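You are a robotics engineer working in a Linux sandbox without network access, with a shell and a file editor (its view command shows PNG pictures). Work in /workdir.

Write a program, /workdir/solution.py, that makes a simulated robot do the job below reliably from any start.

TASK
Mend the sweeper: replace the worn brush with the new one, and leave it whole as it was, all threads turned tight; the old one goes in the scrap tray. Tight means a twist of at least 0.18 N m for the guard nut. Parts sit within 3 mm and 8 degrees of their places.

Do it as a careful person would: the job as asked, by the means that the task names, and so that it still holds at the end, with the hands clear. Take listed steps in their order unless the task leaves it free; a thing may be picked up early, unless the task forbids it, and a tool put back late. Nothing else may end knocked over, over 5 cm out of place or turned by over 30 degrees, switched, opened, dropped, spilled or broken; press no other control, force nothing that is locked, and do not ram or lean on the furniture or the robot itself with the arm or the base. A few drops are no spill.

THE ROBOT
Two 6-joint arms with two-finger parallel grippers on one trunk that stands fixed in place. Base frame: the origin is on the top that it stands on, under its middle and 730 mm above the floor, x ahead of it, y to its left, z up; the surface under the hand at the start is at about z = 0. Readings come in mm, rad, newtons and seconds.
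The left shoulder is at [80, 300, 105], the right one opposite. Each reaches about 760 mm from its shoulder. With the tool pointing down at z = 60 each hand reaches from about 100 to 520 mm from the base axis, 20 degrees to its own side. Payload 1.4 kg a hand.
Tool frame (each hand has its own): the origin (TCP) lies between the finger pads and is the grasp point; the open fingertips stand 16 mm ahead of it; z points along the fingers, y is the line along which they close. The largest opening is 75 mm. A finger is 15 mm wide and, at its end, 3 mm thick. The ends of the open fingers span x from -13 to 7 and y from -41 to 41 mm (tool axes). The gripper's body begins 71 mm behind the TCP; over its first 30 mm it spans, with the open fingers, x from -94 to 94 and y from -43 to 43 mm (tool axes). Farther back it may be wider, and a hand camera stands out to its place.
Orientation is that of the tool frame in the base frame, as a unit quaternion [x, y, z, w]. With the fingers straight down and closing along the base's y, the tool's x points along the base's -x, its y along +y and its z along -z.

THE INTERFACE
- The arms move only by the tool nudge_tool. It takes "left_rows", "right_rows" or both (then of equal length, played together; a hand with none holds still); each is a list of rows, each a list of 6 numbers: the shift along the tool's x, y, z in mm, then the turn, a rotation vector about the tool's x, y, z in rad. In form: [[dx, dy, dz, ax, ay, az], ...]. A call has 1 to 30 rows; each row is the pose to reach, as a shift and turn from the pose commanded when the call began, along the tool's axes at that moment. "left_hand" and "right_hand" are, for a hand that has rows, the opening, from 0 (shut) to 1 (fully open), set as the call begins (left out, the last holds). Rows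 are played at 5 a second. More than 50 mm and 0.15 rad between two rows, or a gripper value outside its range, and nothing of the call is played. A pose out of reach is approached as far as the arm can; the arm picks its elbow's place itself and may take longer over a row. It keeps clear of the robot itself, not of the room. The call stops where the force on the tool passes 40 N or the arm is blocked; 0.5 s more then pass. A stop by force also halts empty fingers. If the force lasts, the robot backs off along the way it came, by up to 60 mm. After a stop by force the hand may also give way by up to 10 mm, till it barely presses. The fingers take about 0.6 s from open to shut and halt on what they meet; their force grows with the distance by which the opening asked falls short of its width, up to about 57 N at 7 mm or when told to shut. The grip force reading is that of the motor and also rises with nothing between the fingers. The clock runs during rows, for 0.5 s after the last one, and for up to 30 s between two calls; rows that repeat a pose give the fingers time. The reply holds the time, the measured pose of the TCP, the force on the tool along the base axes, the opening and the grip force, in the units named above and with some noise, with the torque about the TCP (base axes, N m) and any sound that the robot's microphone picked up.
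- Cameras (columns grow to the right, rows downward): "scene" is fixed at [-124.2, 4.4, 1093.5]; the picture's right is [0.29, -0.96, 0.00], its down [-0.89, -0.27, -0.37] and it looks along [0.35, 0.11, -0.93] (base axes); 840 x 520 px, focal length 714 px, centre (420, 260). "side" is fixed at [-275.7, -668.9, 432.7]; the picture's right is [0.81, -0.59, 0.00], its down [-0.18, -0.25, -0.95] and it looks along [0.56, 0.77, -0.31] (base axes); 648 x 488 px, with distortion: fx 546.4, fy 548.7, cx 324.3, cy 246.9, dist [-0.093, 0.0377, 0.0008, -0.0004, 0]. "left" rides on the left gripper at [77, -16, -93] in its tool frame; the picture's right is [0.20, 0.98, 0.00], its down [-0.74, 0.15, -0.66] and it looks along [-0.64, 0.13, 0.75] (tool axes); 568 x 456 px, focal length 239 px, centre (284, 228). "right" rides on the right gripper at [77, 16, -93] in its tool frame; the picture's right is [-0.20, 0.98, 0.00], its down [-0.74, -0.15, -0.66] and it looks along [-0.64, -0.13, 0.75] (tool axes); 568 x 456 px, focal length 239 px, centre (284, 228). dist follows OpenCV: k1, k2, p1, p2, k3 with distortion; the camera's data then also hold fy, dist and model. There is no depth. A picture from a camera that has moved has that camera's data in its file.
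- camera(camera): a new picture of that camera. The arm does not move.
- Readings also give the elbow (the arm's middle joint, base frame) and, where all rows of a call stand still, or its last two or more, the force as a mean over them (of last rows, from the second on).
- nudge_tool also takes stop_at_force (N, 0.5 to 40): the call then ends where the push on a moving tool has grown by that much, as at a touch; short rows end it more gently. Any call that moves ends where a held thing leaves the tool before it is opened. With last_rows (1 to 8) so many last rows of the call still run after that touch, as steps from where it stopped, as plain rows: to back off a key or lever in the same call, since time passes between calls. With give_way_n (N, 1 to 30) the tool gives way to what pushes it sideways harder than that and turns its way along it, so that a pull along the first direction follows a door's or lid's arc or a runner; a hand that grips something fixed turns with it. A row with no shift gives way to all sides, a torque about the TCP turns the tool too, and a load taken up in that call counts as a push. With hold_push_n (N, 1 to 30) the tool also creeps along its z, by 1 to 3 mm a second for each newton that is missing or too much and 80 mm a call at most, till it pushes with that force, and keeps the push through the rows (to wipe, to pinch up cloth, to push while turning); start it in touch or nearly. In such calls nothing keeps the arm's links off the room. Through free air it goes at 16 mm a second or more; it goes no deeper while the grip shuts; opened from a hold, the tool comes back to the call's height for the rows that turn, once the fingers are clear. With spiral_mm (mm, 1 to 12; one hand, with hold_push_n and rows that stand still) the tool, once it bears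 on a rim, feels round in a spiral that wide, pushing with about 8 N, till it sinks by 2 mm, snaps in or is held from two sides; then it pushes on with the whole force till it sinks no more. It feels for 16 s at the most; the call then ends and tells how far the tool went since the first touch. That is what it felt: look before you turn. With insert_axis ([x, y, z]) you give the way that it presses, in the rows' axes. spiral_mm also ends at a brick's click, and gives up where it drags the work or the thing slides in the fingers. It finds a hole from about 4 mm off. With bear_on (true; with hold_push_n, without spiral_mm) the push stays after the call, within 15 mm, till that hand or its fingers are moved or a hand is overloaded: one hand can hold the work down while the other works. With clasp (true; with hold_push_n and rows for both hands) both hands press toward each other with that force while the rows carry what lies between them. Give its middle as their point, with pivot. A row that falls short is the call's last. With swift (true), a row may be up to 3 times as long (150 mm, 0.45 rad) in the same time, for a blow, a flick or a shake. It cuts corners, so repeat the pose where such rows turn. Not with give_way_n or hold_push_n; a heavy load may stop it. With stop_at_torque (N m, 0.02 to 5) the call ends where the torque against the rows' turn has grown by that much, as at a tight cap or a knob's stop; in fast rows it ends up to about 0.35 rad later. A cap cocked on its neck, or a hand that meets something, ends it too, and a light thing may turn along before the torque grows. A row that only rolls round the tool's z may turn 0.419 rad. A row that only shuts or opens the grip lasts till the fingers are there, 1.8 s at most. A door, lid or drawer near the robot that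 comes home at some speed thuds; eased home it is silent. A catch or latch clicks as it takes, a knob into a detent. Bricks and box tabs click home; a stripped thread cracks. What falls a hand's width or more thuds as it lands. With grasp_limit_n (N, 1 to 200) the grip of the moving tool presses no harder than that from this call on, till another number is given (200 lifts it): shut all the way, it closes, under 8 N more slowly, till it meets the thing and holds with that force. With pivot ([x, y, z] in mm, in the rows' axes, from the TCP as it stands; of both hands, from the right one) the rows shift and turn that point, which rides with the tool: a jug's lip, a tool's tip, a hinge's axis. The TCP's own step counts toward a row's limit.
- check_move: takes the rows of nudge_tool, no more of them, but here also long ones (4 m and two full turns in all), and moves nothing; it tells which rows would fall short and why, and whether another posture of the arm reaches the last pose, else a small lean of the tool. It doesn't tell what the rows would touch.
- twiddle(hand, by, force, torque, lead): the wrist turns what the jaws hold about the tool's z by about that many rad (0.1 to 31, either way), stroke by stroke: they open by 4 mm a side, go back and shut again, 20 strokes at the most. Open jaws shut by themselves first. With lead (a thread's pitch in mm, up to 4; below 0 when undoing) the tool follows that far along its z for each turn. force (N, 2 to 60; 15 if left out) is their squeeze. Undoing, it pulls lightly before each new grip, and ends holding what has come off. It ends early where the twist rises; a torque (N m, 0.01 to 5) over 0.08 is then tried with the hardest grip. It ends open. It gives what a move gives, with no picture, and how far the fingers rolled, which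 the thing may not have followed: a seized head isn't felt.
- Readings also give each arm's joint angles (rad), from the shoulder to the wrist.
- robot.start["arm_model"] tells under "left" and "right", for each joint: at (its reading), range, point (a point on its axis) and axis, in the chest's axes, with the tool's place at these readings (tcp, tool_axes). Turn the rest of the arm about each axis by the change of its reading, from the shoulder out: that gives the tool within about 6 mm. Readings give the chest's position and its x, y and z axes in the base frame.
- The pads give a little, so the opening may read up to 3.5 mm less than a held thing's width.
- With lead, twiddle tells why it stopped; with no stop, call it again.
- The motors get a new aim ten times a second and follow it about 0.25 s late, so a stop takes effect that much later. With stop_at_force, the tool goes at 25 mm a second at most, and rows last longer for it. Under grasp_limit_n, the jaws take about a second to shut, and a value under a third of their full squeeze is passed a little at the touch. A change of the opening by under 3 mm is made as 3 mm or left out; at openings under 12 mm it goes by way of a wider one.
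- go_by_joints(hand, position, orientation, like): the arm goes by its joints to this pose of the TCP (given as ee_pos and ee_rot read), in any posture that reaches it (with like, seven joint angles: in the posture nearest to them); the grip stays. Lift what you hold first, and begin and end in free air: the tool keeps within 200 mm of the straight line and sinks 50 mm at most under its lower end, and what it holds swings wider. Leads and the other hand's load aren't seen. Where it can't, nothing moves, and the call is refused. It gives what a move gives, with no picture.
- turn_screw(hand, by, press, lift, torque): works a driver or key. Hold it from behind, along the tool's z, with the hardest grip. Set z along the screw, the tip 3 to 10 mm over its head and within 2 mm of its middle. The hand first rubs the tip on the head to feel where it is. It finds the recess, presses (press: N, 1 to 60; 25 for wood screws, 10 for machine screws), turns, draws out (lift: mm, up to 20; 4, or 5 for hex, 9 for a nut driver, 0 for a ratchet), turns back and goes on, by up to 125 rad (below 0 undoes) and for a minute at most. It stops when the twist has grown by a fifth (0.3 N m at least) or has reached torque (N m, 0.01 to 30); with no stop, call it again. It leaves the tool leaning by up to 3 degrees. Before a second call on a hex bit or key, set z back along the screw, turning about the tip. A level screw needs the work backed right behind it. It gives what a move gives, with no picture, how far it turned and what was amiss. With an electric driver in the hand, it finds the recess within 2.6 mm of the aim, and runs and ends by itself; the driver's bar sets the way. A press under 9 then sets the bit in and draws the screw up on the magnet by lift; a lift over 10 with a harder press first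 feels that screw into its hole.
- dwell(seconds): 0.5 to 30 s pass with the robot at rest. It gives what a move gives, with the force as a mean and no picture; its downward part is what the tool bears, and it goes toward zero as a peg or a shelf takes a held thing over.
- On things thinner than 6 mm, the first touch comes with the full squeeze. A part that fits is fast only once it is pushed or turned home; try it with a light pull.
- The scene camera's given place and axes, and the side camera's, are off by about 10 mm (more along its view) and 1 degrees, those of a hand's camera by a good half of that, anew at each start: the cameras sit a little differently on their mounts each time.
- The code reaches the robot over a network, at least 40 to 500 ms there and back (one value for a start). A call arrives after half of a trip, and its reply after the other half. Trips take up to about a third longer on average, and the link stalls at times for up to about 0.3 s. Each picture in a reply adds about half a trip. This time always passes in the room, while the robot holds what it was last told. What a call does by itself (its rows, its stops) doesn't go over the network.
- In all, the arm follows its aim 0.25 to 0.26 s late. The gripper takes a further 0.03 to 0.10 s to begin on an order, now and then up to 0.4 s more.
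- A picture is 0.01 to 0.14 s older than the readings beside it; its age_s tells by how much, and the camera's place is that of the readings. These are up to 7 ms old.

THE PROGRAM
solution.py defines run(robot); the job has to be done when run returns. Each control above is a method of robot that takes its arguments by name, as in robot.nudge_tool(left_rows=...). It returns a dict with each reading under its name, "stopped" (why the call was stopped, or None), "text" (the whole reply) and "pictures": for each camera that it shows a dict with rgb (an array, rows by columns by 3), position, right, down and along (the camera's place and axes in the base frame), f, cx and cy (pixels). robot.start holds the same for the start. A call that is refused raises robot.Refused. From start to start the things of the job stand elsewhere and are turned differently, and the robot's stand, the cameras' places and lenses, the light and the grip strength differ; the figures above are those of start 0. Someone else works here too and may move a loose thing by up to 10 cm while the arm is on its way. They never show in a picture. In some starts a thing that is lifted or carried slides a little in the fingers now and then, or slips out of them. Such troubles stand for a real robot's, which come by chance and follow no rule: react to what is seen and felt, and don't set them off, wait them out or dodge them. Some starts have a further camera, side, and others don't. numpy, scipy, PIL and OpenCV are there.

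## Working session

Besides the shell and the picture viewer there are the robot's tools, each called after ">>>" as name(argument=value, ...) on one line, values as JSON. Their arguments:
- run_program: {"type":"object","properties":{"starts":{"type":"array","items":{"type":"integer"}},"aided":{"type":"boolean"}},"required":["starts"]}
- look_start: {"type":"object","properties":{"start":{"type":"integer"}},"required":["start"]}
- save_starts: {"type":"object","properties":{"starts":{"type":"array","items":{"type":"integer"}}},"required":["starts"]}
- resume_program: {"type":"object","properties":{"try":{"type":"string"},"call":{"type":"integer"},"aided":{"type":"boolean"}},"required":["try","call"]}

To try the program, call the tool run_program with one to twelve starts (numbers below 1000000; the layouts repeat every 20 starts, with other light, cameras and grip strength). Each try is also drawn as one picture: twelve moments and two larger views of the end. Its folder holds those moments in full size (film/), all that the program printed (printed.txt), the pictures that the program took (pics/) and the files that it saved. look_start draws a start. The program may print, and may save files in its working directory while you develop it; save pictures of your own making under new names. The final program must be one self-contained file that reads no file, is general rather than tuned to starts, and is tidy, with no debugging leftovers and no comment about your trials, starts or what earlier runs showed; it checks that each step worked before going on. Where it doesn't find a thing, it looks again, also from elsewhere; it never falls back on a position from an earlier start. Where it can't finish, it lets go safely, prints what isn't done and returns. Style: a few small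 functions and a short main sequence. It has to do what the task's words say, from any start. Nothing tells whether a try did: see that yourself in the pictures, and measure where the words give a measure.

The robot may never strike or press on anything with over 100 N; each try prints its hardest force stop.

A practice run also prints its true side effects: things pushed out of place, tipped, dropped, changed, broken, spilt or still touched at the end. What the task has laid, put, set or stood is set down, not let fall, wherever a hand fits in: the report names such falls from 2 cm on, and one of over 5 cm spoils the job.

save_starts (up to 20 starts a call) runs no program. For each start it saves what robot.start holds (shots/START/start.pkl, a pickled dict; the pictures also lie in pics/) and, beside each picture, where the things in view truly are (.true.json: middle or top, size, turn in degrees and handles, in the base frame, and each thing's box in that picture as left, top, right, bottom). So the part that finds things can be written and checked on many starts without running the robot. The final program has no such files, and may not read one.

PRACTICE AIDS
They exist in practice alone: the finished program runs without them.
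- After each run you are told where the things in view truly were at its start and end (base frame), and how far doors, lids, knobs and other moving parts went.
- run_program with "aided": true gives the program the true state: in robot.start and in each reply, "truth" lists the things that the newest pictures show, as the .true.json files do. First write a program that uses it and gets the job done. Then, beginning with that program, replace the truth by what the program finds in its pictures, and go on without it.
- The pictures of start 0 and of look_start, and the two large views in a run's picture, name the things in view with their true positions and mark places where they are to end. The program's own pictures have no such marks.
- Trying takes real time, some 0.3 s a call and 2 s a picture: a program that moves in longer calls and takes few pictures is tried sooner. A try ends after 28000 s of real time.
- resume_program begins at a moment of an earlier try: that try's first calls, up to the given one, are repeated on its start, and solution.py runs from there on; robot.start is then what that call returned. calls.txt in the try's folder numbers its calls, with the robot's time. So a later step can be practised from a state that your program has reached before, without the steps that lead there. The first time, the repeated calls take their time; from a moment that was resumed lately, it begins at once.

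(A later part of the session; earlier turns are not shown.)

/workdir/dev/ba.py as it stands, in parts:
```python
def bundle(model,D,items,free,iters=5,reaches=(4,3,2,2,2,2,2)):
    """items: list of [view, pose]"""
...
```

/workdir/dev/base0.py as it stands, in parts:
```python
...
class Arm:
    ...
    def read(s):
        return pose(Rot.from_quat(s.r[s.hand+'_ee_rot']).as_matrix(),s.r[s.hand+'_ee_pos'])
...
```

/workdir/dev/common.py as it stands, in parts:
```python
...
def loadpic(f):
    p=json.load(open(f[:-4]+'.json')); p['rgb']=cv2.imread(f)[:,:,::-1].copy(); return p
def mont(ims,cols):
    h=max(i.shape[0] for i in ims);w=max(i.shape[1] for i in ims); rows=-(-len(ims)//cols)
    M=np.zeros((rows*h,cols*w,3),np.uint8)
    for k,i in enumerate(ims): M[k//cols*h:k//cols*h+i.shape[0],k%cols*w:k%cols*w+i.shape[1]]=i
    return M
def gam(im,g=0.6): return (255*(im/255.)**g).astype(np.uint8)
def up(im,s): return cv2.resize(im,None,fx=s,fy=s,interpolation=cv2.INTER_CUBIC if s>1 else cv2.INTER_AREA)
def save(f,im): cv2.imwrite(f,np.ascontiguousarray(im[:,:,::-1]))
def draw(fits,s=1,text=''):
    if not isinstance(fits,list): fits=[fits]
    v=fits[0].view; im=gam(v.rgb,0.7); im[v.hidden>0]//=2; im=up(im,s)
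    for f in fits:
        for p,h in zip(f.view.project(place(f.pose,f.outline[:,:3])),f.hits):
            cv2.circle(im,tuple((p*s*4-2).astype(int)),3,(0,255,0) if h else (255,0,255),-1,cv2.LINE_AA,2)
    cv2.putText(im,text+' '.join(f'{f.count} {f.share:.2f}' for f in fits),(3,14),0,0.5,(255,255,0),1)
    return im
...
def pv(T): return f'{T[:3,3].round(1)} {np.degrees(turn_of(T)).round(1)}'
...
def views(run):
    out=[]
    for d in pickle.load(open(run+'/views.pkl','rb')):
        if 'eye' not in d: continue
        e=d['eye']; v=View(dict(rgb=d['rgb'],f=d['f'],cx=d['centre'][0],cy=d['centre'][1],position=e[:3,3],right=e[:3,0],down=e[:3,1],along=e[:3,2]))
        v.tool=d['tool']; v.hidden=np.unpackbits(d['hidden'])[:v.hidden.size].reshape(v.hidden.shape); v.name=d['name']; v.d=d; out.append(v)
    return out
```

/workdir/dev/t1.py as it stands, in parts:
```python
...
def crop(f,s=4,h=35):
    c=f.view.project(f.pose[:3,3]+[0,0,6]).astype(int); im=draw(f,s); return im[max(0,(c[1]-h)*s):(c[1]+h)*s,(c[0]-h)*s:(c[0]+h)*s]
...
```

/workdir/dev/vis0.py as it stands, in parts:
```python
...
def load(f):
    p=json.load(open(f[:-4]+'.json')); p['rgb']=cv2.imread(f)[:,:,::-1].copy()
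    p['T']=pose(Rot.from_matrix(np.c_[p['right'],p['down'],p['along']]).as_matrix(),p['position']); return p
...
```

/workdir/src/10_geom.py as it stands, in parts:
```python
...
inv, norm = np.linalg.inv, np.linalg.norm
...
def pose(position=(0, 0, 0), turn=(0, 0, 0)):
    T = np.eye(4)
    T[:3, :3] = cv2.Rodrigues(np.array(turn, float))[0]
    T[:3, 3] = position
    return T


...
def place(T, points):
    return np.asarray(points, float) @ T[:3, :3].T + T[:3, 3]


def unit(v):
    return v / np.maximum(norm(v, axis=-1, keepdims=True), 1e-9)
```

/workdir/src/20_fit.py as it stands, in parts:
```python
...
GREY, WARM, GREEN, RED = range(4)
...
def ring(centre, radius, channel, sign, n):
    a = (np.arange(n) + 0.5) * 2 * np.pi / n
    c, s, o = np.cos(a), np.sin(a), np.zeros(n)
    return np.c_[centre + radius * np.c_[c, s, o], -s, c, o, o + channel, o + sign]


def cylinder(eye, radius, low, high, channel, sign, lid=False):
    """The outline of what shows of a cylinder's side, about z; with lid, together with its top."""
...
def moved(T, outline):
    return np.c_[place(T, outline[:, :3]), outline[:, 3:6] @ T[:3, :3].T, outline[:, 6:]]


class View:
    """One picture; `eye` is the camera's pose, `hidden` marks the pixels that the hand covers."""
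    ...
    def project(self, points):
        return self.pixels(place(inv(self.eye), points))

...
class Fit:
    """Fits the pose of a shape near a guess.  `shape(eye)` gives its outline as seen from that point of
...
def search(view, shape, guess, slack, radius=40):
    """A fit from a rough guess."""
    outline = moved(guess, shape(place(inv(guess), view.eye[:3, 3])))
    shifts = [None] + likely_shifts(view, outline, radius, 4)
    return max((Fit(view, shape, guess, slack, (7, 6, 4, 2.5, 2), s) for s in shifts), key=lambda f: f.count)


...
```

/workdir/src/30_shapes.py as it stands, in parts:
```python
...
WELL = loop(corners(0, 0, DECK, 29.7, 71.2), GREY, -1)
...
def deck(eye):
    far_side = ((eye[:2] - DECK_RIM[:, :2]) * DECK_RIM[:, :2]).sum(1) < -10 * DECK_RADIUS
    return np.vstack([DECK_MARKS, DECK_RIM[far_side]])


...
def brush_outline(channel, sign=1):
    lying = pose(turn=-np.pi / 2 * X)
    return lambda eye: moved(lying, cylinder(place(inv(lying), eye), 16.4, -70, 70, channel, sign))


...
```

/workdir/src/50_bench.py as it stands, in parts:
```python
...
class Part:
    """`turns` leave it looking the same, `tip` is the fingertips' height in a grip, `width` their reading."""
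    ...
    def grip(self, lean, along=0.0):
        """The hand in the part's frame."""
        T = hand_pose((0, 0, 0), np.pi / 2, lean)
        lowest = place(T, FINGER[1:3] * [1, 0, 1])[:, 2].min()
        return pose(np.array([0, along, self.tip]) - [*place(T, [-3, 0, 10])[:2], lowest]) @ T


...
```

```bash
cd /workdir; grep -v '^  \[' runs/006_start0/dbg.txt | grep -v -E '^pull|File|\^\^|^    ' | cut -c1-190 | sed 's/  */ /g' | awk '/STATE nuts/{p=1} p' | head -110
```

```text
STATE nuts 126
look 16 400 0.89 surprise [ 1. 0.8 -1. ] [ 0.1 -0.2 0.4] at [ 3. 5.2 132.7]
 refit guard 253 0.98 [ 0.1 -0.2 0.1] [ 0. -0. 0.1]
 locate guard [300.9 85.3 76.6] [0. 0. 1.]
look 17 326 0.86 surprise [-0.3 -0.8 0.3] [-0.1 -0.1 -0.1] at [ 0.8 4.2 103.5]
 refit guard 258 0.99 [ 0.1 0.1 -0.1] [-0. 0. 0.]
 locate guard [301. 85.4 76.6] [0. 0. 1.]
pick guard 57.0 [-0.9 0.1 -0.6] [ 0.2 0. -0. ]
look 18 282 0.89 surprise [0.1 0.1 0. ] [ 0.1 0.1 -0.1] at [ 0.4 4.8 90.8]
held 230 0.98 [ 0.1 -0.6 -0.9] [0.2 0.3 0.2]
look 19 162 0.93 surprise [ 1.5 1.5 -0. ] [0.1 0.1 0. ] at [-62.3 6.3 99.1]
 load guard 211 0.9 [-0. -0. 0.] | 211 [-0. -0. -0.] [0. 0. 0.] at [-62.5 1.8 84.7] [ -0. -0. -179.8]
set guard [-0.5 0.6 0.2] [-0. -0.1 -0. ]
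look 20 177 0.91 surprise [-0.4 0.1 -0.2] [-0.1 0.1 -0. ] at [-66.4 4.3 109.3]
 refit guard 241 0.92 [ 0.5 0.6 -0.1] [ 0.1 0. -0.2]
 locate guard [234.8 83.2 76.6] [ -0. -0. -179.4]
TRUE [('guard', [233.0, 88.0, 77.0], -90.0, 0, [72.0, 81.0])]
STATE guard 148
look 22 137 0.95 surprise [ 1.6 -3.2 1.1] [-0.9 -0.7 -0.3] at [-81.3 246.4 173. ]
 locate scrap tray [212. 412. 15.] [0. 0. 0.]
TRUE [(' tray', [210.0, 410.0, 15.0], -90.0, 0, [0.0, 30.0])]
look 23 276 0.94 surprise [ 0. 2.2 -3.1] [0.8 0.1 0.2] at [ 1.1 7.5 117.8]
 refit worn brush 88 0.65 [ 0.7 3.2 -0.2] [ 0. -0. -0.]
 locate worn brush [301.5 88.7 66.5] [0. 0. 0.9]
look 24 243 0.92 surprise [0.3 0.1 0.3] [-0. -0.1 0. ] at [ 0.6 8.8 106.1]
 refit worn brush 89 0.65 [ 0.1 0.3 -0. ] [ 0. -0. -0.]
 locate worn brush [301.6 89. 66.5] [0. 0. 0.8]
pick worn brush 32.3 [-1.6 -0.3 -3. ] [0.2 0. 0.2]
look 25 194 0.93 surprise [-0.1 -0.2 0.2] [ 0. 0. -0.] at [ 0.4 8. 80.4]
held 49 0.53 [-0.2 -1.8 -3.5] [0.1 0.2 0.5]
look 26 0 0.0 surprise [0. 0. 0.] [-0. -0. 0.] at [-82.9 322.9 115.3]
 load worn brush 3 0.03 [-0. -0.1 -0. ] | 5 [ 0.3 0.8 -1. ] [ 0.8 -0. 0.3] at [-83. 326.4 101.4] [ 0. 0. -1.3]
 locate scrap tray [200. 394. 15.] [0. 0. 0.]
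TRUE [('brush', [219.0, 417.0, 102.0], 89.0, 12, [80.0, 124.0]), (' tray', [210.0, 410.0, 15.0], -90.0, 0, [0.0, 30.0])]
look 27 0 0.0 surprise [0. 0. 0.] [-0. -0. -0.] at [-94.9 305.2 58. ]
 load worn brush 3 0.03 [-0. -0.1 -0. ] | 4 [ 0.4 0.8 -1. ] [ 0.9 -0. 0.5] at [-94.9 308.9 44.1] [ 0. 0. -1.]
set worn brush [ 1.8 1.2 -0.3] [ 0.4 -0.1 -0.2]
look 28 0 0.0 surprise [0. 0. 0.] [ 0. 0. -0.] at [-94.5 306.8 77.2]
TRUE [('brush', [209.0, 402.0, 21.0], 89.0, 11, [1.0, 41.0]), (' tray', [210.0, 410.0, 15.0], -90.0, 0, [0.0, 30.0])]
STATE worn 176
look 30 18 0.78 surprise [7.2 0.6 7.2] [-0.4 -1.1 1. ] at [ -95.9 -418.1 170.6]
 refit new brush 48 0.35 [-13.2 4.8 -12.2] [ 0.3 -0. -9.7]
 refit new brush 124 0.9 [ 8.4 0.2 -13.2] [0.6 0. 1.5]
 locate new brush [ 300.9 -241.4 11.8] [ 0. 0. -10.5]
TRUE [('brush', [294.0, -236.0, 25.0], -102.0, 9, [6.0, 44.0])]
look 31 87 0.38 surprise [-16.4 8.3 -16.1] [ 2.9 -0.5 1.7] at [ -3.7 -333.1 69.6]
 refit new brush 91 0.77 [-6.2 -2. 7.9] [ 0.4 -0. -0.8]
 locate new brush [ 294.5 -242.2 19.7] [ 0. 0. -11.3]
look 32 84 0.36 surprise [-8.9 3.6 -8.3] [ 1.2 -1.7 2.7] at [ -12.6 -333.6 60.1]
 refit new brush 106 0.79 [ 0.4 -1.2 0.2] [ 0.3 -0. -0.2]
 locate new brush [ 294.7 -243.5 19.8] [ 0. 0. -11.5]
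pick new brush 32.7 [-2. -1.1 -1.4] [-0.1 0.5 -0.2]
look 33 85 0.41 surprise [ 13.9 1.3 -13.9] [ 5.2 -1.6 1.9] at [ -11.2 -333.7 32.1]
held 62 0.7 [ 0.2 -2.5 -1.2] [ 0.5 -0. -0.2]
look 34 78 0.39 surprise [ 20.8 10.5 -12.8] [ 0.6 -3. -2.4] at [ -12.5 -333.6 65.9]
 load new brush 62 0.7 [-0. 0. -0.] | 63 [-0.1 -0.4 -0. ] [ 0.4 -0. 0.3] at [ -11.8 -330.1 54.5] [ 0. 0. -12.3]
TRUE [('brush', [293.0, -237.0, 59.0], -102.0, 9, [38.0, 79.0]), ('older', [294.0, -236.0, 13.0], -12.0, 0, [0.0, 26.0])]
STATE new held 193
look 36 213 0.93 surprise [ 2.4 -2.4 -0.7] [ 0.1 0.1 -0.1] at [ 2.2 -5.9 99.4]
 load new brush 60 0.69 [-0.2 -0.1 -0.3] | 60 [-0.2 -1.2 -0.6] [ 0.3 -0. 0.5] at [ 2.2 -2.5 87.9] [0. 0. 0.]
look 37 220 0.87 surprise [-1.1 0.7 0.7] [-0. 0. 0.2] at [ -1.4 -2.8 104.9]
 load new brush 54 0.62 [-0.2 -0.1 -0.3] | 55 [-0.2 -1.2 -0.8] [ 0.2 -0. 0.5] at [-1.3 0.8 93.4] [0. 0. 0.1]
seat hover 0 new brush [-1.3 0.8 26.7] [-0.5 0.4 0.1]
look 38 221 0.93 surprise [-0.2 0.5 0.6] [ 0.1 -0. 0.1] at [ 0.8 0.9 97.1]
 load new brush 47 0.54 [-0.1 0. 0. ] | 68 [ 0.1 4.6 -1.5] [ 0.3 -0. 0. ] at [ 1. 4.8 85.7] [0. 0. 0.4]
 SLID
seat down 0 new brush [ 1. 9.5 17.5] [ 1.5 -0.1 0.4] [-0.2 0.8 1. ]
look 39 203 0.93 surprise [0.2 0.1 0.2] [ 0.1 -0. -0.1] at [ 1. 1.2 87.2]
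 load new brush 20 0.23 [-0.1 0. -0. ] | 71 [ 0.1 0.9 -0.6] [ 8.3 -0. 0.2] at [ 1.3 9.9 74.5] [0. 0. 0.4]
 SLID
seat home 0 new brush [ 1.4 10.9 7.3] [10.7 -0.6 0.6] [-1. -1.4 3.3]
look 40 217 0.9 surprise [ 0.2 -0.7 -0.6] [-0.2 -0.1 -0.1] at [-0. -4.7 99.1]
 load new brush 69 0.77 [-0. 0. -0.] | 70 [-0. 0. -0.1] [-0. -0. -0.] at [ 0.2 4.4 85.4] [0. 0. 0.1]
seat hover 1 new brush [ 0.2 4.4 18.7] [7.8 0.4 0.2]
look 41 217 0.94 surprise [-0.1 0.2 0.2] [ 0.1 0.1 -0. ] at [-0.6 -6.8 94. ]
 load new brush 66 0.74 [0. 0. 0.1] | 67 [0. 0.1 0.1] [ 0.2 0. -0. ] at [-0.3 0.2 79.1] [0. 0. 0.1]
seat down 1 new brush [-0.3 0.2 12.4] [-0.5 0.6 0.1] [-1. -2.3 -1.4]
look 42 209 0.94 surprise [0.2 0.1 0. ] [ 0.1 0. -0.1] at [-0.1 -6. 79.4]
 load new brush 73 0.82 [0.1 0.2 0. ] | 70 [0.1 0.1 0.1] [-0.4 -0. -0.1] at [ 0.3 1.2 64.7] [0. 0. 0.]
seat home 1 new brush [ 0.3 1.2 -2. ] [0.3 0.1 0. ] [ 0.2 -0.2 2.7]
look 43 285 0.96 surprise [-0.1 -0.2 -0.4] [-0. -0.1 -0.1] at [ 0.3 -5.4 121.6]
 refit new brush 100 0.74 [ 0.6 0. -1. ] [-0.2 0. -0. ]
 locate new brush [300.8 86.4 64. ] [0. 0. 0.9]
TRUE [('brush', [298.0, 90.0, 66.0], -90.0, 11, [46.0, 86.0]), ('eeper', [299.0, 90.0, 49.0], -90.0, 0, [0.0, 97.0])]
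STATE new 217
Traceback (most recent call last):
<run_path>.Trouble: the right arm can't reach [301. 80. 170.]
```

```bash
cd /workdir; grep -E '^  \[(19[4-9]|20[0-9]|21[0-3])\] nudge' runs/006_start0/dbg.txt | cut -c1-200; cat >> dev/common.py <<'E'
def allviews(run):
    D=pickle.load(open(run+'/views.pkl','rb')); it=iter(views(run)); return [next(it) if 'eye' in d else d for d in D]
OUT=dict(guard=guard_outline,**{'left nut':nut_outline,'right nut':nut_outline,'worn brush':brush_outline(WARM),'new brush':brush_outline(GREEN)})
def overlay(v,s=1,g=.7):
    im=up(gam(v.rgb,g),s); d=v.d
    def dots(T,shape,col):
        o=moved(T,shape(place(inv(T),v.eye[:3,3]))); ok=place(inv(v.eye),o[:,:3])[:,2]>20
        for p in v.project(o[ok,:3]):
            if abs(p).max()<3000: cv2.circle(im,tuple((p*s*4-2).astype(int)),3,col,-1,cv2.LINE_AA,2)
    dots(d['S'],deck if d['closed'] else lambda e:np.vstack([deck(e),WELL]),(0,255,255))
    for n,T in d['parts'].items():
        if n==d['load']: dots(v.tool@d['held'],OUT[n],(255,0,255))
        elif T is not None and n in OUT: dots(T,OUT[n],(255,255,0))
    return im
def show(run,idx,cols=3,s=1,crop=None,out='pics/a.png',ov=True):
    V=allviews(run); ims=[]
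    for i in idx:
        im=overlay(V[i],s) if ov else up(gam(V[i].rgb,.7),s)
        if crop: im=im[int(crop[1]*s):int(crop[3]*s),int(crop[0]*s):int(crop[2]*s)].copy()
        cv2.putText(im,str(i),(3,16),0,0.6,(255,255,0),2); ims.append(im)
    save(out,mont(ims,cols))
E
python3 -c "
exec(open('dev/common.py').read()); show('runs/006_start0',[34,36,37,38,39,40,41,42],4,1.3,(140,0,440,330))"
```

```text
  [194] nudge_tool {'right_rows': '4x[-21.42, 0.58, -62.84, -0.01, 0.01, 0.0]'} t=436.1 p=[292.2, -242.5, 137.1] F=[-1.5, 0.0, -0.7] M=[0.0, -0.03, 0.0] w=32.7 g=39.3
  [195] nudge_tool {'right_rows': '17x[-311.83, 52.01, 103.61, -0.06, -0.02, -0.21]'} t=440.1 p=[302.3, 88.5, 139.2] F=[-1.5, -1.5, -1.6] M=[0.03, 0.04, 0.01] w=32.3 g=38.2
  [196] nudge_tool {'right_rows': '2x[8.99, 0.42, 26.21, -0.0, -0.0, 0.0]'} t=441.1 p=[302.6, 90.3, 104.1] F=[2.7, 2.6, 0.4] M=[-0.01, 0.06, 0.01] w=32.3 g=38.0
  [198] nudge_tool {'right_rows': '11x[-1.2, 2.42, 3.94, -0.0, 0.0, -0.0]'} t=444.1 p=[300.0, 92.7, 109.0] F=[-0.1, -0.6, -0.1] M=[0.0, 0.03, 0.0] w=32.3 g=38.5
  [200] nudge_tool {'right_rows': '11x[1.59, -1.05, 2.27, 0.0, 0.0, 0.0]'} t=447.1 p=[301.8, 91.9, 104.1] F=[0.1, -1.5, -0.6] M=[0.0, -0.01, 0.0] w=32.3 g=37.5
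  [201] nudge_tool {'right_rows': '14x[2.61, 0.15, 7.56, -0.0, -0.0, 0.0]'} t=450.5 p=[302.4, 96.0, 100.7] F=[-0.2, 0.8, 1.0] M=[0.13, 0.0, 0.01] w=32.3 g=38.2
  [203] nudge_tool {'stop_at_force': 8, 'right_rows': '10x[8.03, 0.3, 21.61, 0.0, 0.0, 0.0]'} t=453.3 p=[302.2, 96.2, 90.8] F=[-0.4, 0.4, 6.5] M=[-0.15, 0.1, -0.03] w=32.3 g=38.5
  [204] nudge_tool {'right_rows': '11x[-0.33, -0.02, -0.95, -0.0, -0.0, 0.0]'} t=456.1 p=[302.4, 96.3, 90.7] F=[-1.0, -1.4, 3.3] M=[-0.09, 0.0, 0.07] w=32.3 g=38.5
  [206] nudge_tool {'right_rows': '12x[-10.16, -0.4, -29.62, -0.0, 0.0, -0.0]'} t=459.4 p=[301.1, 91.0, 103.1] F=[-0.1, -0.3, -1.7] M=[0.03, -0.03, -0.01] w=32.3 g=38.5
  [208] nudge_tool {'right_rows': '13x[2.08, 0.63, -2.69, -0.0, 0.15, 0.0]'} t=462.8 p=[300.8, 88.1, 108.5] F=[-1.5, -2.8, -1.4] M=[-0.01, -0.01, 0.01] w=32.3 g=38.3
  [209] nudge_tool {'right_rows': '17x[1.45, 0.11, 7.85, 0.0, 0.0, -0.0]'} t=466.8 p=[300.7, 88.6, 97.7] F=[-1.0, -2.3, -1.4] M=[0.01, 0.0, 0.01] w=32.3 g=38.7
  [211] nudge_tool {'stop_at_force': 8, 'right_rows': '12x[4.32, 0.19, 22.21, 0.0, 0.0, -0.0]'} t=470.0 p=[301.5, 89.3, 83.4] F=[1.1, 1.9, 3.8] M=[-0.17, 0.05, -0.01] w=32.3 g=38.7
  [212] nudge_tool {'right_rows': '11x[-0.18, -0.02, -0.98, 0.0, 0.0, -0.0]'} t=472.8 p=[301.1, 89.5, 83.2] F=[0.2, -0.2, 2.7] M=[-0.08, 0.04, -0.01] w=32.3 g=38.2
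```

View /workdir/pics/a.png

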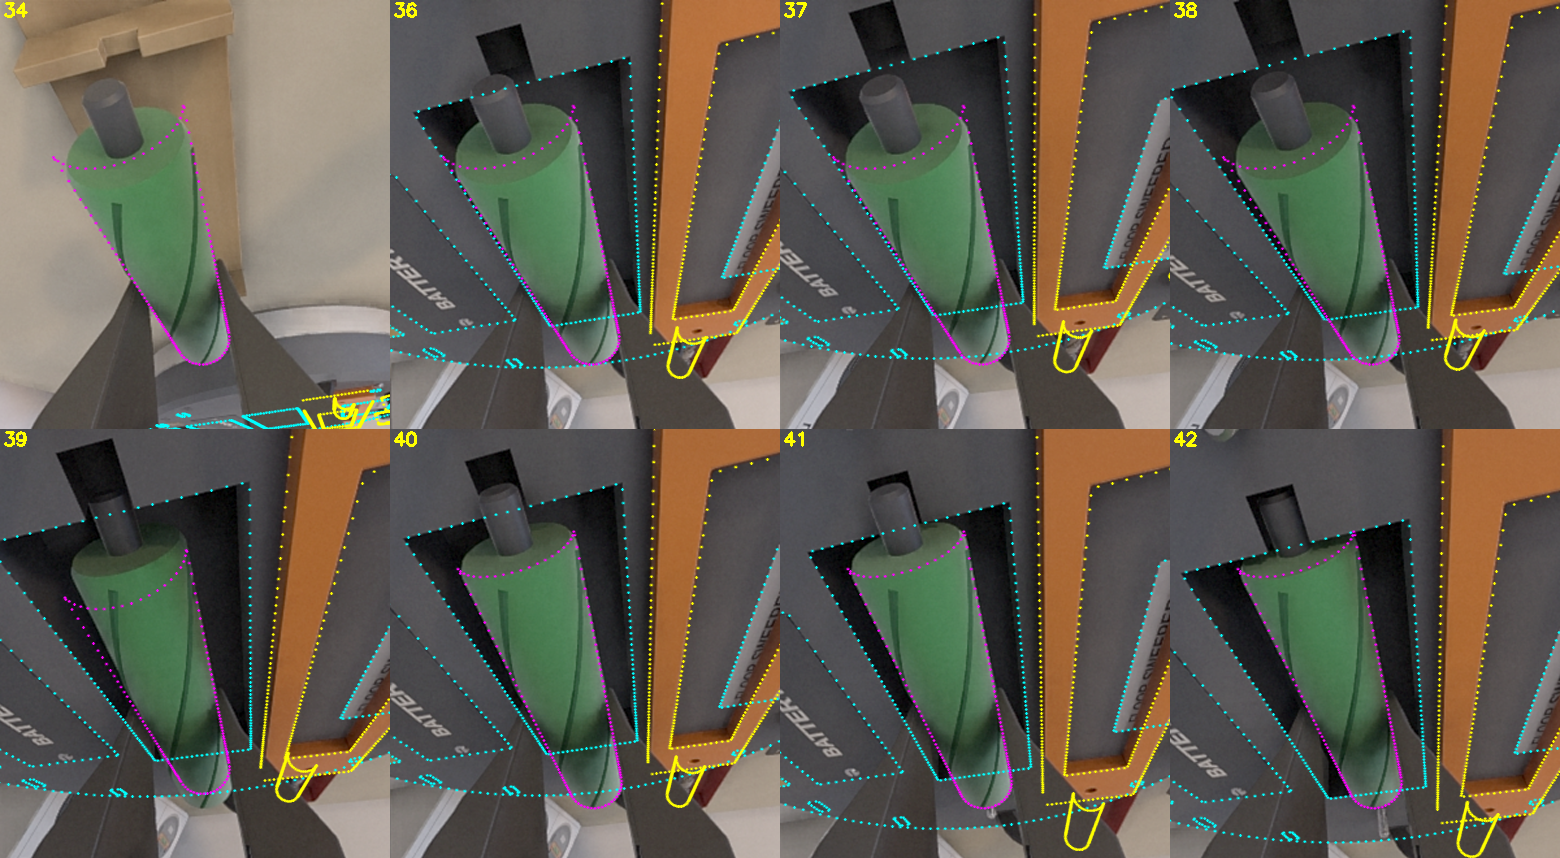

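```bash
cd /workdir; cat > dev/t5.py <<'E'
exec(open('/workdir/dev/common.py').read())
def mk(r=16.4,h=70,pr=4.8,rc=16.0,ch=GREEN):
    def upright_brush(eye):
        rows=[cylinder(eye,r,-h,h,ch,1)]
        end=np.sign(eye[2])
        if abs(eye[2])>h+6:
            toward=unit(eye[:2])
            rim=ring(end*h*Z,rc,ch,end,48); pin=ring(end*h*Z,pr,ch,-end,20)
            side=abs(rim[:,0]*toward[1]-rim[:,1]*toward[0])
            rows+=[rim[(rim[:,:2]@toward<0)&(side>pr+2)],pin[pin[:,:2]@toward>0]]
        return np.vstack(rows)
    lying=pose(turn=-np.pi/2*X)
    return lambda eye: moved(lying,upright_brush(place(inv(lying),eye)))
V=allviews('runs/006_start0'); S=V[42].d['S']
g=Part('b',(17,70,17),None,None,(),-6).grip(np.radians(20))
for kw in (dict(),dict(r=16.7,rc=16.4),dict(r=16.7,rc=16.4,h=69.5),dict(r=17,rc=16.7,pr=5)):
    print(kw); F=[]
    for i in (31,32,33,34,36,37,38,40,41,42,43):
        v=V[i]; held=V[38 if i<39 else 42].d['held']
        G=v.d['parts']['new brush'] if i in(31,32,43) else v.tool@held@pose([0,4.6*(i<39),0])
        f=max((Fit(v,mk(**kw),G@pose([0,d,0]),[2,5,3,.06,1e-4,.02],(8,5,3,2)) for d in (-5,0,5)),key=lambda f:f.count); F.append(f)
        print(i,f.count,round(f.share,2),pv(g@inv(v.tool)@f.pose) if 32<i<43 else '',pv(inv(S)@f.pose) if i not in(33,34,36,37,38,40,41) else '')
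    if kw==dict(r=16.7,rc=16.4): save('pics/a.png',mont([draw(F[k],2)[:660,280:880] for k in (1,3,5,8,9,10)],3))
E
python3 dev/t5.py
```

```text
{}
31 97 0.66  [  -9.4 -321.7   16.6] [  0.5  -0.  -12.2]
32 106 0.66  [ -11.3 -328.8   19.8] [  0.3  -0.  -12.4]
33 74 0.65 [ 0.5  2.8 -1.7] [-0.2 -0.  -0.5] 
34 86 0.75 [ 0.5  4.6 -2.1] [-0.1 -0.  -0.3] 
36 78 0.68 [ 0.4  3.9 -2.8] [-0.2 -0.  -0.2] 
37 78 0.68 [ 0.4  4.  -2.9] [-0.1 -0.  -0.1] 
38 75 0.66 [ 0.5  4.1 -3. ] [ 0.7 -0.  -0.2] 
40 74 0.63 [ 0.6  4.8 -4.3] [ 9.7 -0.   0. ] 
41 82 0.7 [ 0.6  4.5 -3.6] [ 9.7 -0.   0. ] 
42 75 0.65 [ 0.5  3.3 -3.1] [ 8.8 -0.  -0.1] [ 0.4  1.4 64.8] [-0.   0.1 -0.1]
43 108 0.66  [ 0.4  2.  62.2] [0.7 0.  0.1]
{'r': 16.7, 'rc': 16.4}
31 99 0.67  [  -9.4 -321.1   15.6] [  0.8  -0.1 -12. ]
32 113 0.7  [  -9.4 -322.9   17.5] [ -0.3   0.  -12.6]
33 74 0.65 [ 0.7  3.9 -2.8] [ 0.1 -0.  -0.4] 
34 85 0.75 [ 0.7  5.5 -3.1] [ 0.3 -0.  -0.2] 
36 81 0.71 [ 0.7  4.8 -3.8] [ 0.2 -0.   0. ] 
37 79 0.69 [ 0.6  4.8 -3.9] [ 0.2 -0.   0.1] 
38 76 0.67 [ 0.7  4.8 -4. ] [ 1.1 -0.  -0. ] 
40 80 0.69 [ 0.7  5.4 -5. ] [10.  -0.   0.2] 
41 82 0.7 [ 0.7  5.1 -4.4] [10.  -0.   0.1] 
42 72 0.62 [ 0.8  4.5 -4.3] [ 9.3 -0.   0.1] [ 0.7  2.4 63.4] [0.6 0.1 0.1]
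43 112 0.68  [ 0.6  2.7 60.5] [1.4 0.  0.3]
{'r': 16.7, 'rc': 16.4, 'h': 69.5}
31 103 0.7  [  -9.5 -321.6   15.9] [  0.9  -0.1 -12. ]
32 119 0.74  [  -9.8 -323.9   17.8] [  0.   -0.  -12.5]
33 74 0.65 [ 0.7  3.5 -2.7] [ 0.3 -0.  -0.3] 
34 86 0.76 [ 0.7  5.  -2.9] [ 0.4 -0.  -0.1] 
36 79 0.69 [ 0.6  4.2 -3.6] [ 0.3 -0.   0.1] 
37 79 0.69 [ 0.5  4.3 -3.8] [ 0.3 -0.   0.1] 
38 79 0.69 [ 0.6  4.3 -3.8] [ 1.2 -0.   0. ] 
40 81 0.7 [ 0.7  4.9 -4.9] [10.2 -0.   0.3] 
41 82 0.7 [ 0.7  4.6 -4.4] [10.2 -0.   0.2] 
42 74 0.63 [ 0.8  4.2 -4.3] [ 9.6 -0.   0.2] [ 0.7  2.1 63.4] [0.8 0.1 0.2]
43 115 0.7  [ 0.5  2.3 60.9] [1.7 0.  0.3]
{'r': 17, 'rc': 16.7, 'pr': 5}
31 117 0.8  [  -9.3 -320.6   14.7] [  1.   -0.1 -12.1]
32 124 0.77  [  -9.  -322.2   16. ] [  0.4  -0.  -12.4]
33 73 0.64 [ 1.   4.9 -3.8] [ 0.5 -0.  -0.2] 
34 85 0.75 [ 1.   6.3 -4.1] [ 0.7 -0.  -0.1] 
36 78 0.68 [ 0.9  5.5 -4.8] [ 0.6 -0.   0.2] 
37 79 0.7 [ 0.8  5.7 -4.9] [ 0.6 -0.   0.3] 
38 80 0.7 [ 0.9  5.6 -5. ] [ 1.5 -0.   0.1] 
40 91 0.78 [ 0.9  6.1 -6.1] [10.6 -0.   0.4] 
41 89 0.76 [ 0.9  5.9 -5.7] [10.7 -0.   0.4] 
42 77 0.66 [ 1.1  5.5 -5.5] [ 9.9 -0.   0.3] [ 0.9  3.3 62.1] [1.1 0.1 0.3]
43 115 0.7  [ 0.7  3.4 59.1] [2.  0.  0.5]
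```

View /workdir/pics/a.png

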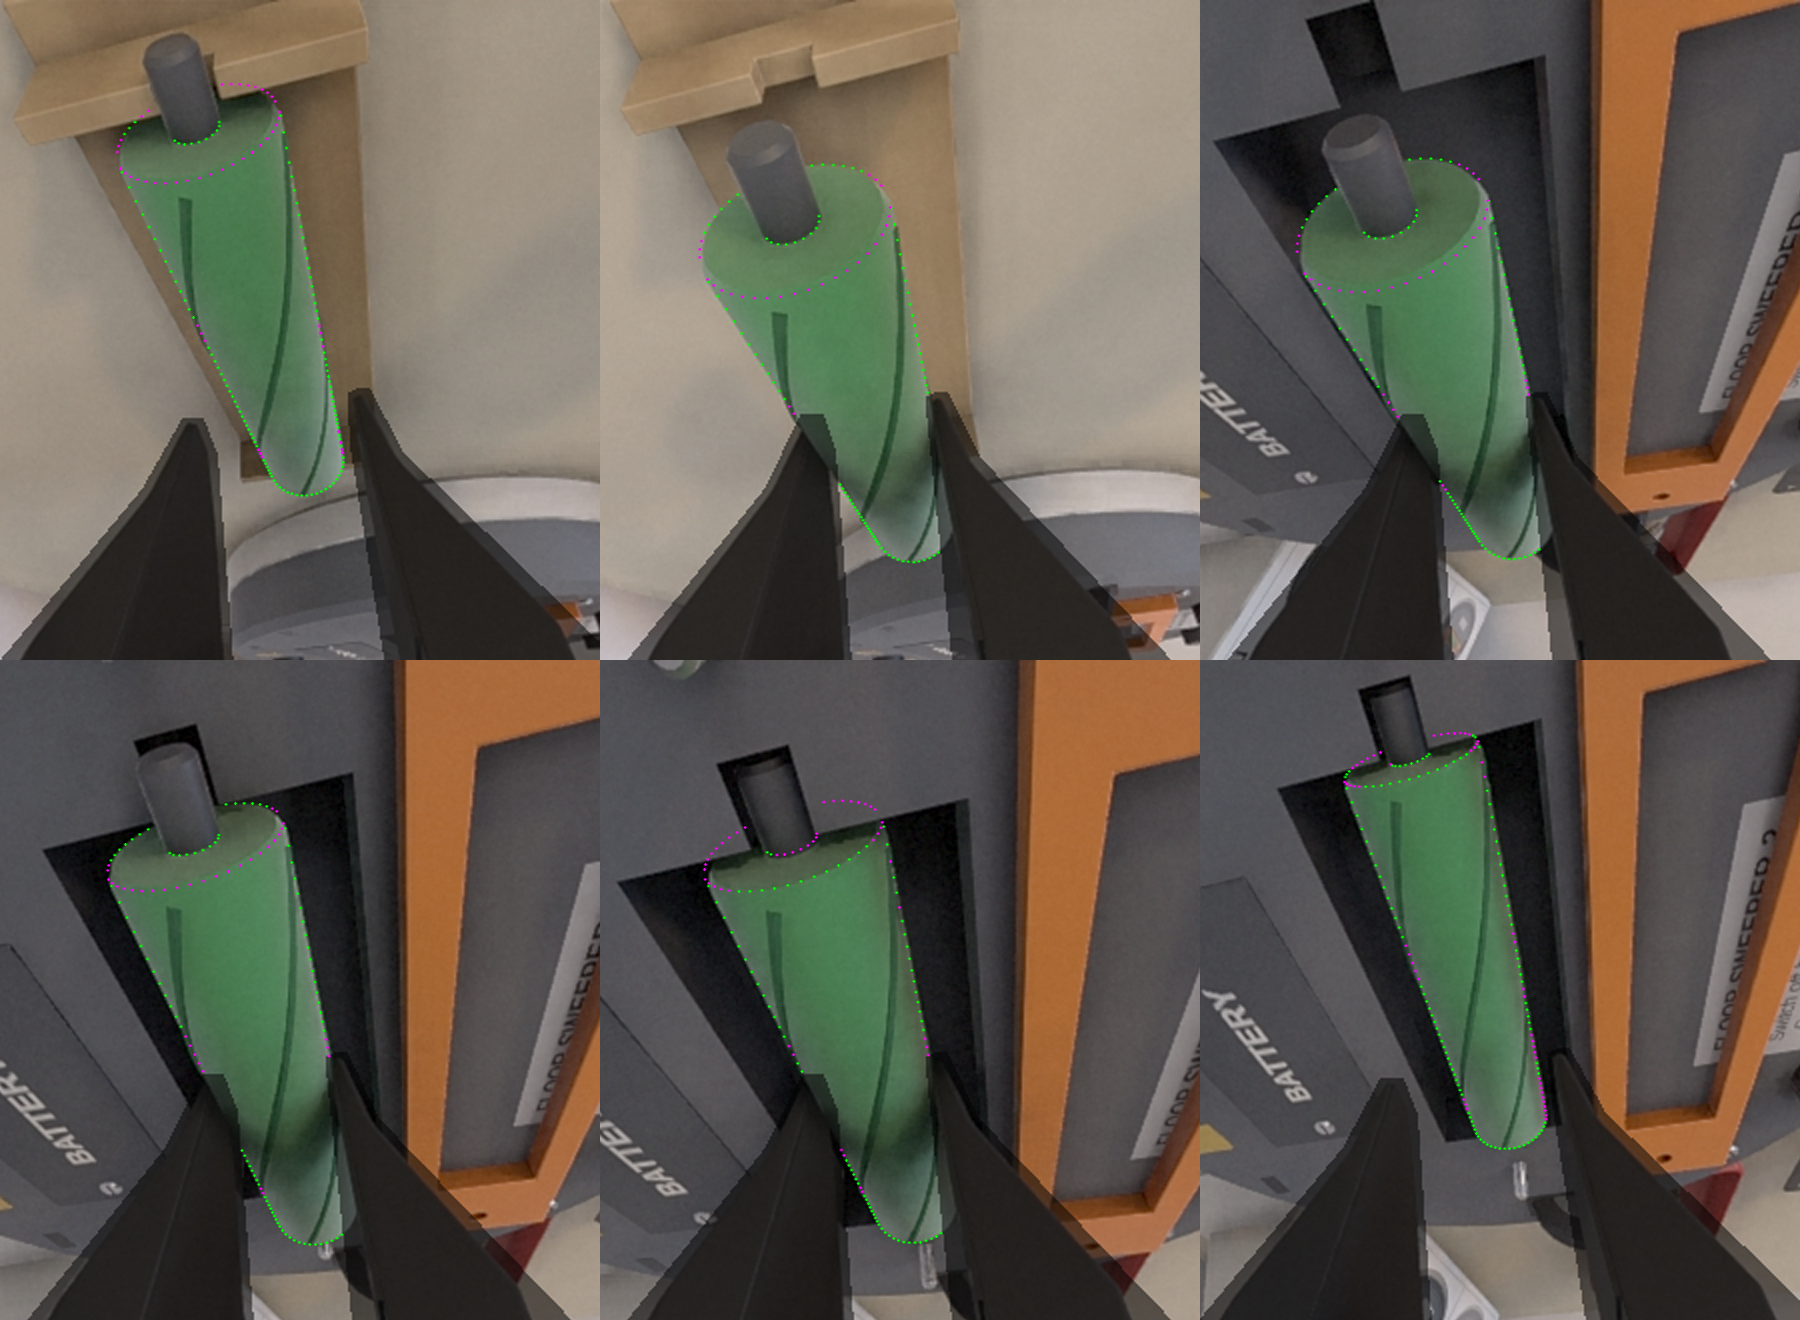

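```bash
cd /workdir; cat > dev/t5.py <<'E'
exec(open('/workdir/dev/common.py').read()); exec(open('/workdir/dev/ba.py').read())
def model(D,eye,ch=GREEN):
    r,h,pr,rc,hc=[D[k] for k in 'r h pr rc hc'.split()]
    lying=pose(turn=-np.pi/2*X); eye=place(inv(lying),eye)
    rows=[cylinder(eye,r,-h,h,ch,1)]
    end=np.sign(eye[2])
    if abs(eye[2])>76:
        toward=unit(eye[:2])
        rim=ring(end*hc*Z,rc,ch,end,48); pin=ring(end*hc*Z,pr,ch,-end,20); u=ring(0*Z,1,0,0,48)
        side=abs(u[:,0]*toward[1]-u[:,1]*toward[0])
        rows+=[rim[(rim[:,:2]@toward<0)&(side>.42)],pin[pin[:,:2]@toward>0]]
    return moved(lying,np.vstack(rows))
V=allviews('runs/006_start0'); S=V[42].d['S']
D=dict(r=16.0,h=68,pr=4.6,rc=15.2,hc=69); items=[]
for i in (31,32,33,34,36,37,38,40,41,42,43):
    v=V[i]; held=V[38 if i<39 else 42].d['held']
    G=v.d['parts']['new brush'] if i in(31,32,43) else v.tool@held@pose([0,4.6*(i<39),0])
    f=max((Fit(v,lambda e:model(D,e),G@pose([0,d,0]),[2,5,3,.06,1e-4,.02],(8,5,3,2)) for d in (-5,0,5)),key=lambda f:f.count); items.append([v,f.pose])
for f in ('002','004','007','009','011','015'):
    v=View(loadpic(f'runs/002_start0/pics/{f}_right.png'))
    items.append([v,search(v,lambda e:model(D,e),pose([294,-236,25],np.radians(-12)*Z),[15,15,15,.1,1e-3,.1],60).pose])
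import builtins
D=bundle(model,D,items,['h','pr','rc','hc'],6)
for v,T in items[9:11]:
    c=place(inv(S),T[:3,3]); e=place(inv(S),v.eye[:3,3]); k=(66.6-e[2])/(c[2]-e[2]); print(c.round(1),k,(e+(c-e)*k).round(1))
print([Fit(v,lambda e:model(D,e),T,[2,5,3,.06,1e-4,.02],(3,2)).share.round(2) for v,T in items])
E
python3 dev/t5.py
```

```text
med 0.294 in 0.801
med 0.252 in 0.823
med 0.244 in 0.855
med 0.24 in 0.857
med 0.236 in 0.86
med 0.235 in 0.859
{'h': 68.96, 'pr': 4.82, 'rc': 14.88, 'hc': 68.3}
[ 0.1 -0.5 66.6] 0.9995075834343394 [ 0.1 -0.5 66.6]
[-0.2 -0.8 66.1] 0.9964563408879668 [-0.3 -1.1 66.6]
[np.float64(0.83), np.float64(0.78), np.float64(0.73), np.float64(0.88), np.float64(0.76), np.float64(0.8), np.float64(0.81), np.float64(0.84), np.float64(0.82), np.float64(0.69), np.float64(0.67), np.float64(0.86), np.float64(0.88), np.float64(0.78), np.float64(0.81), np.float64(0.86), np.float64(0.9)]
```

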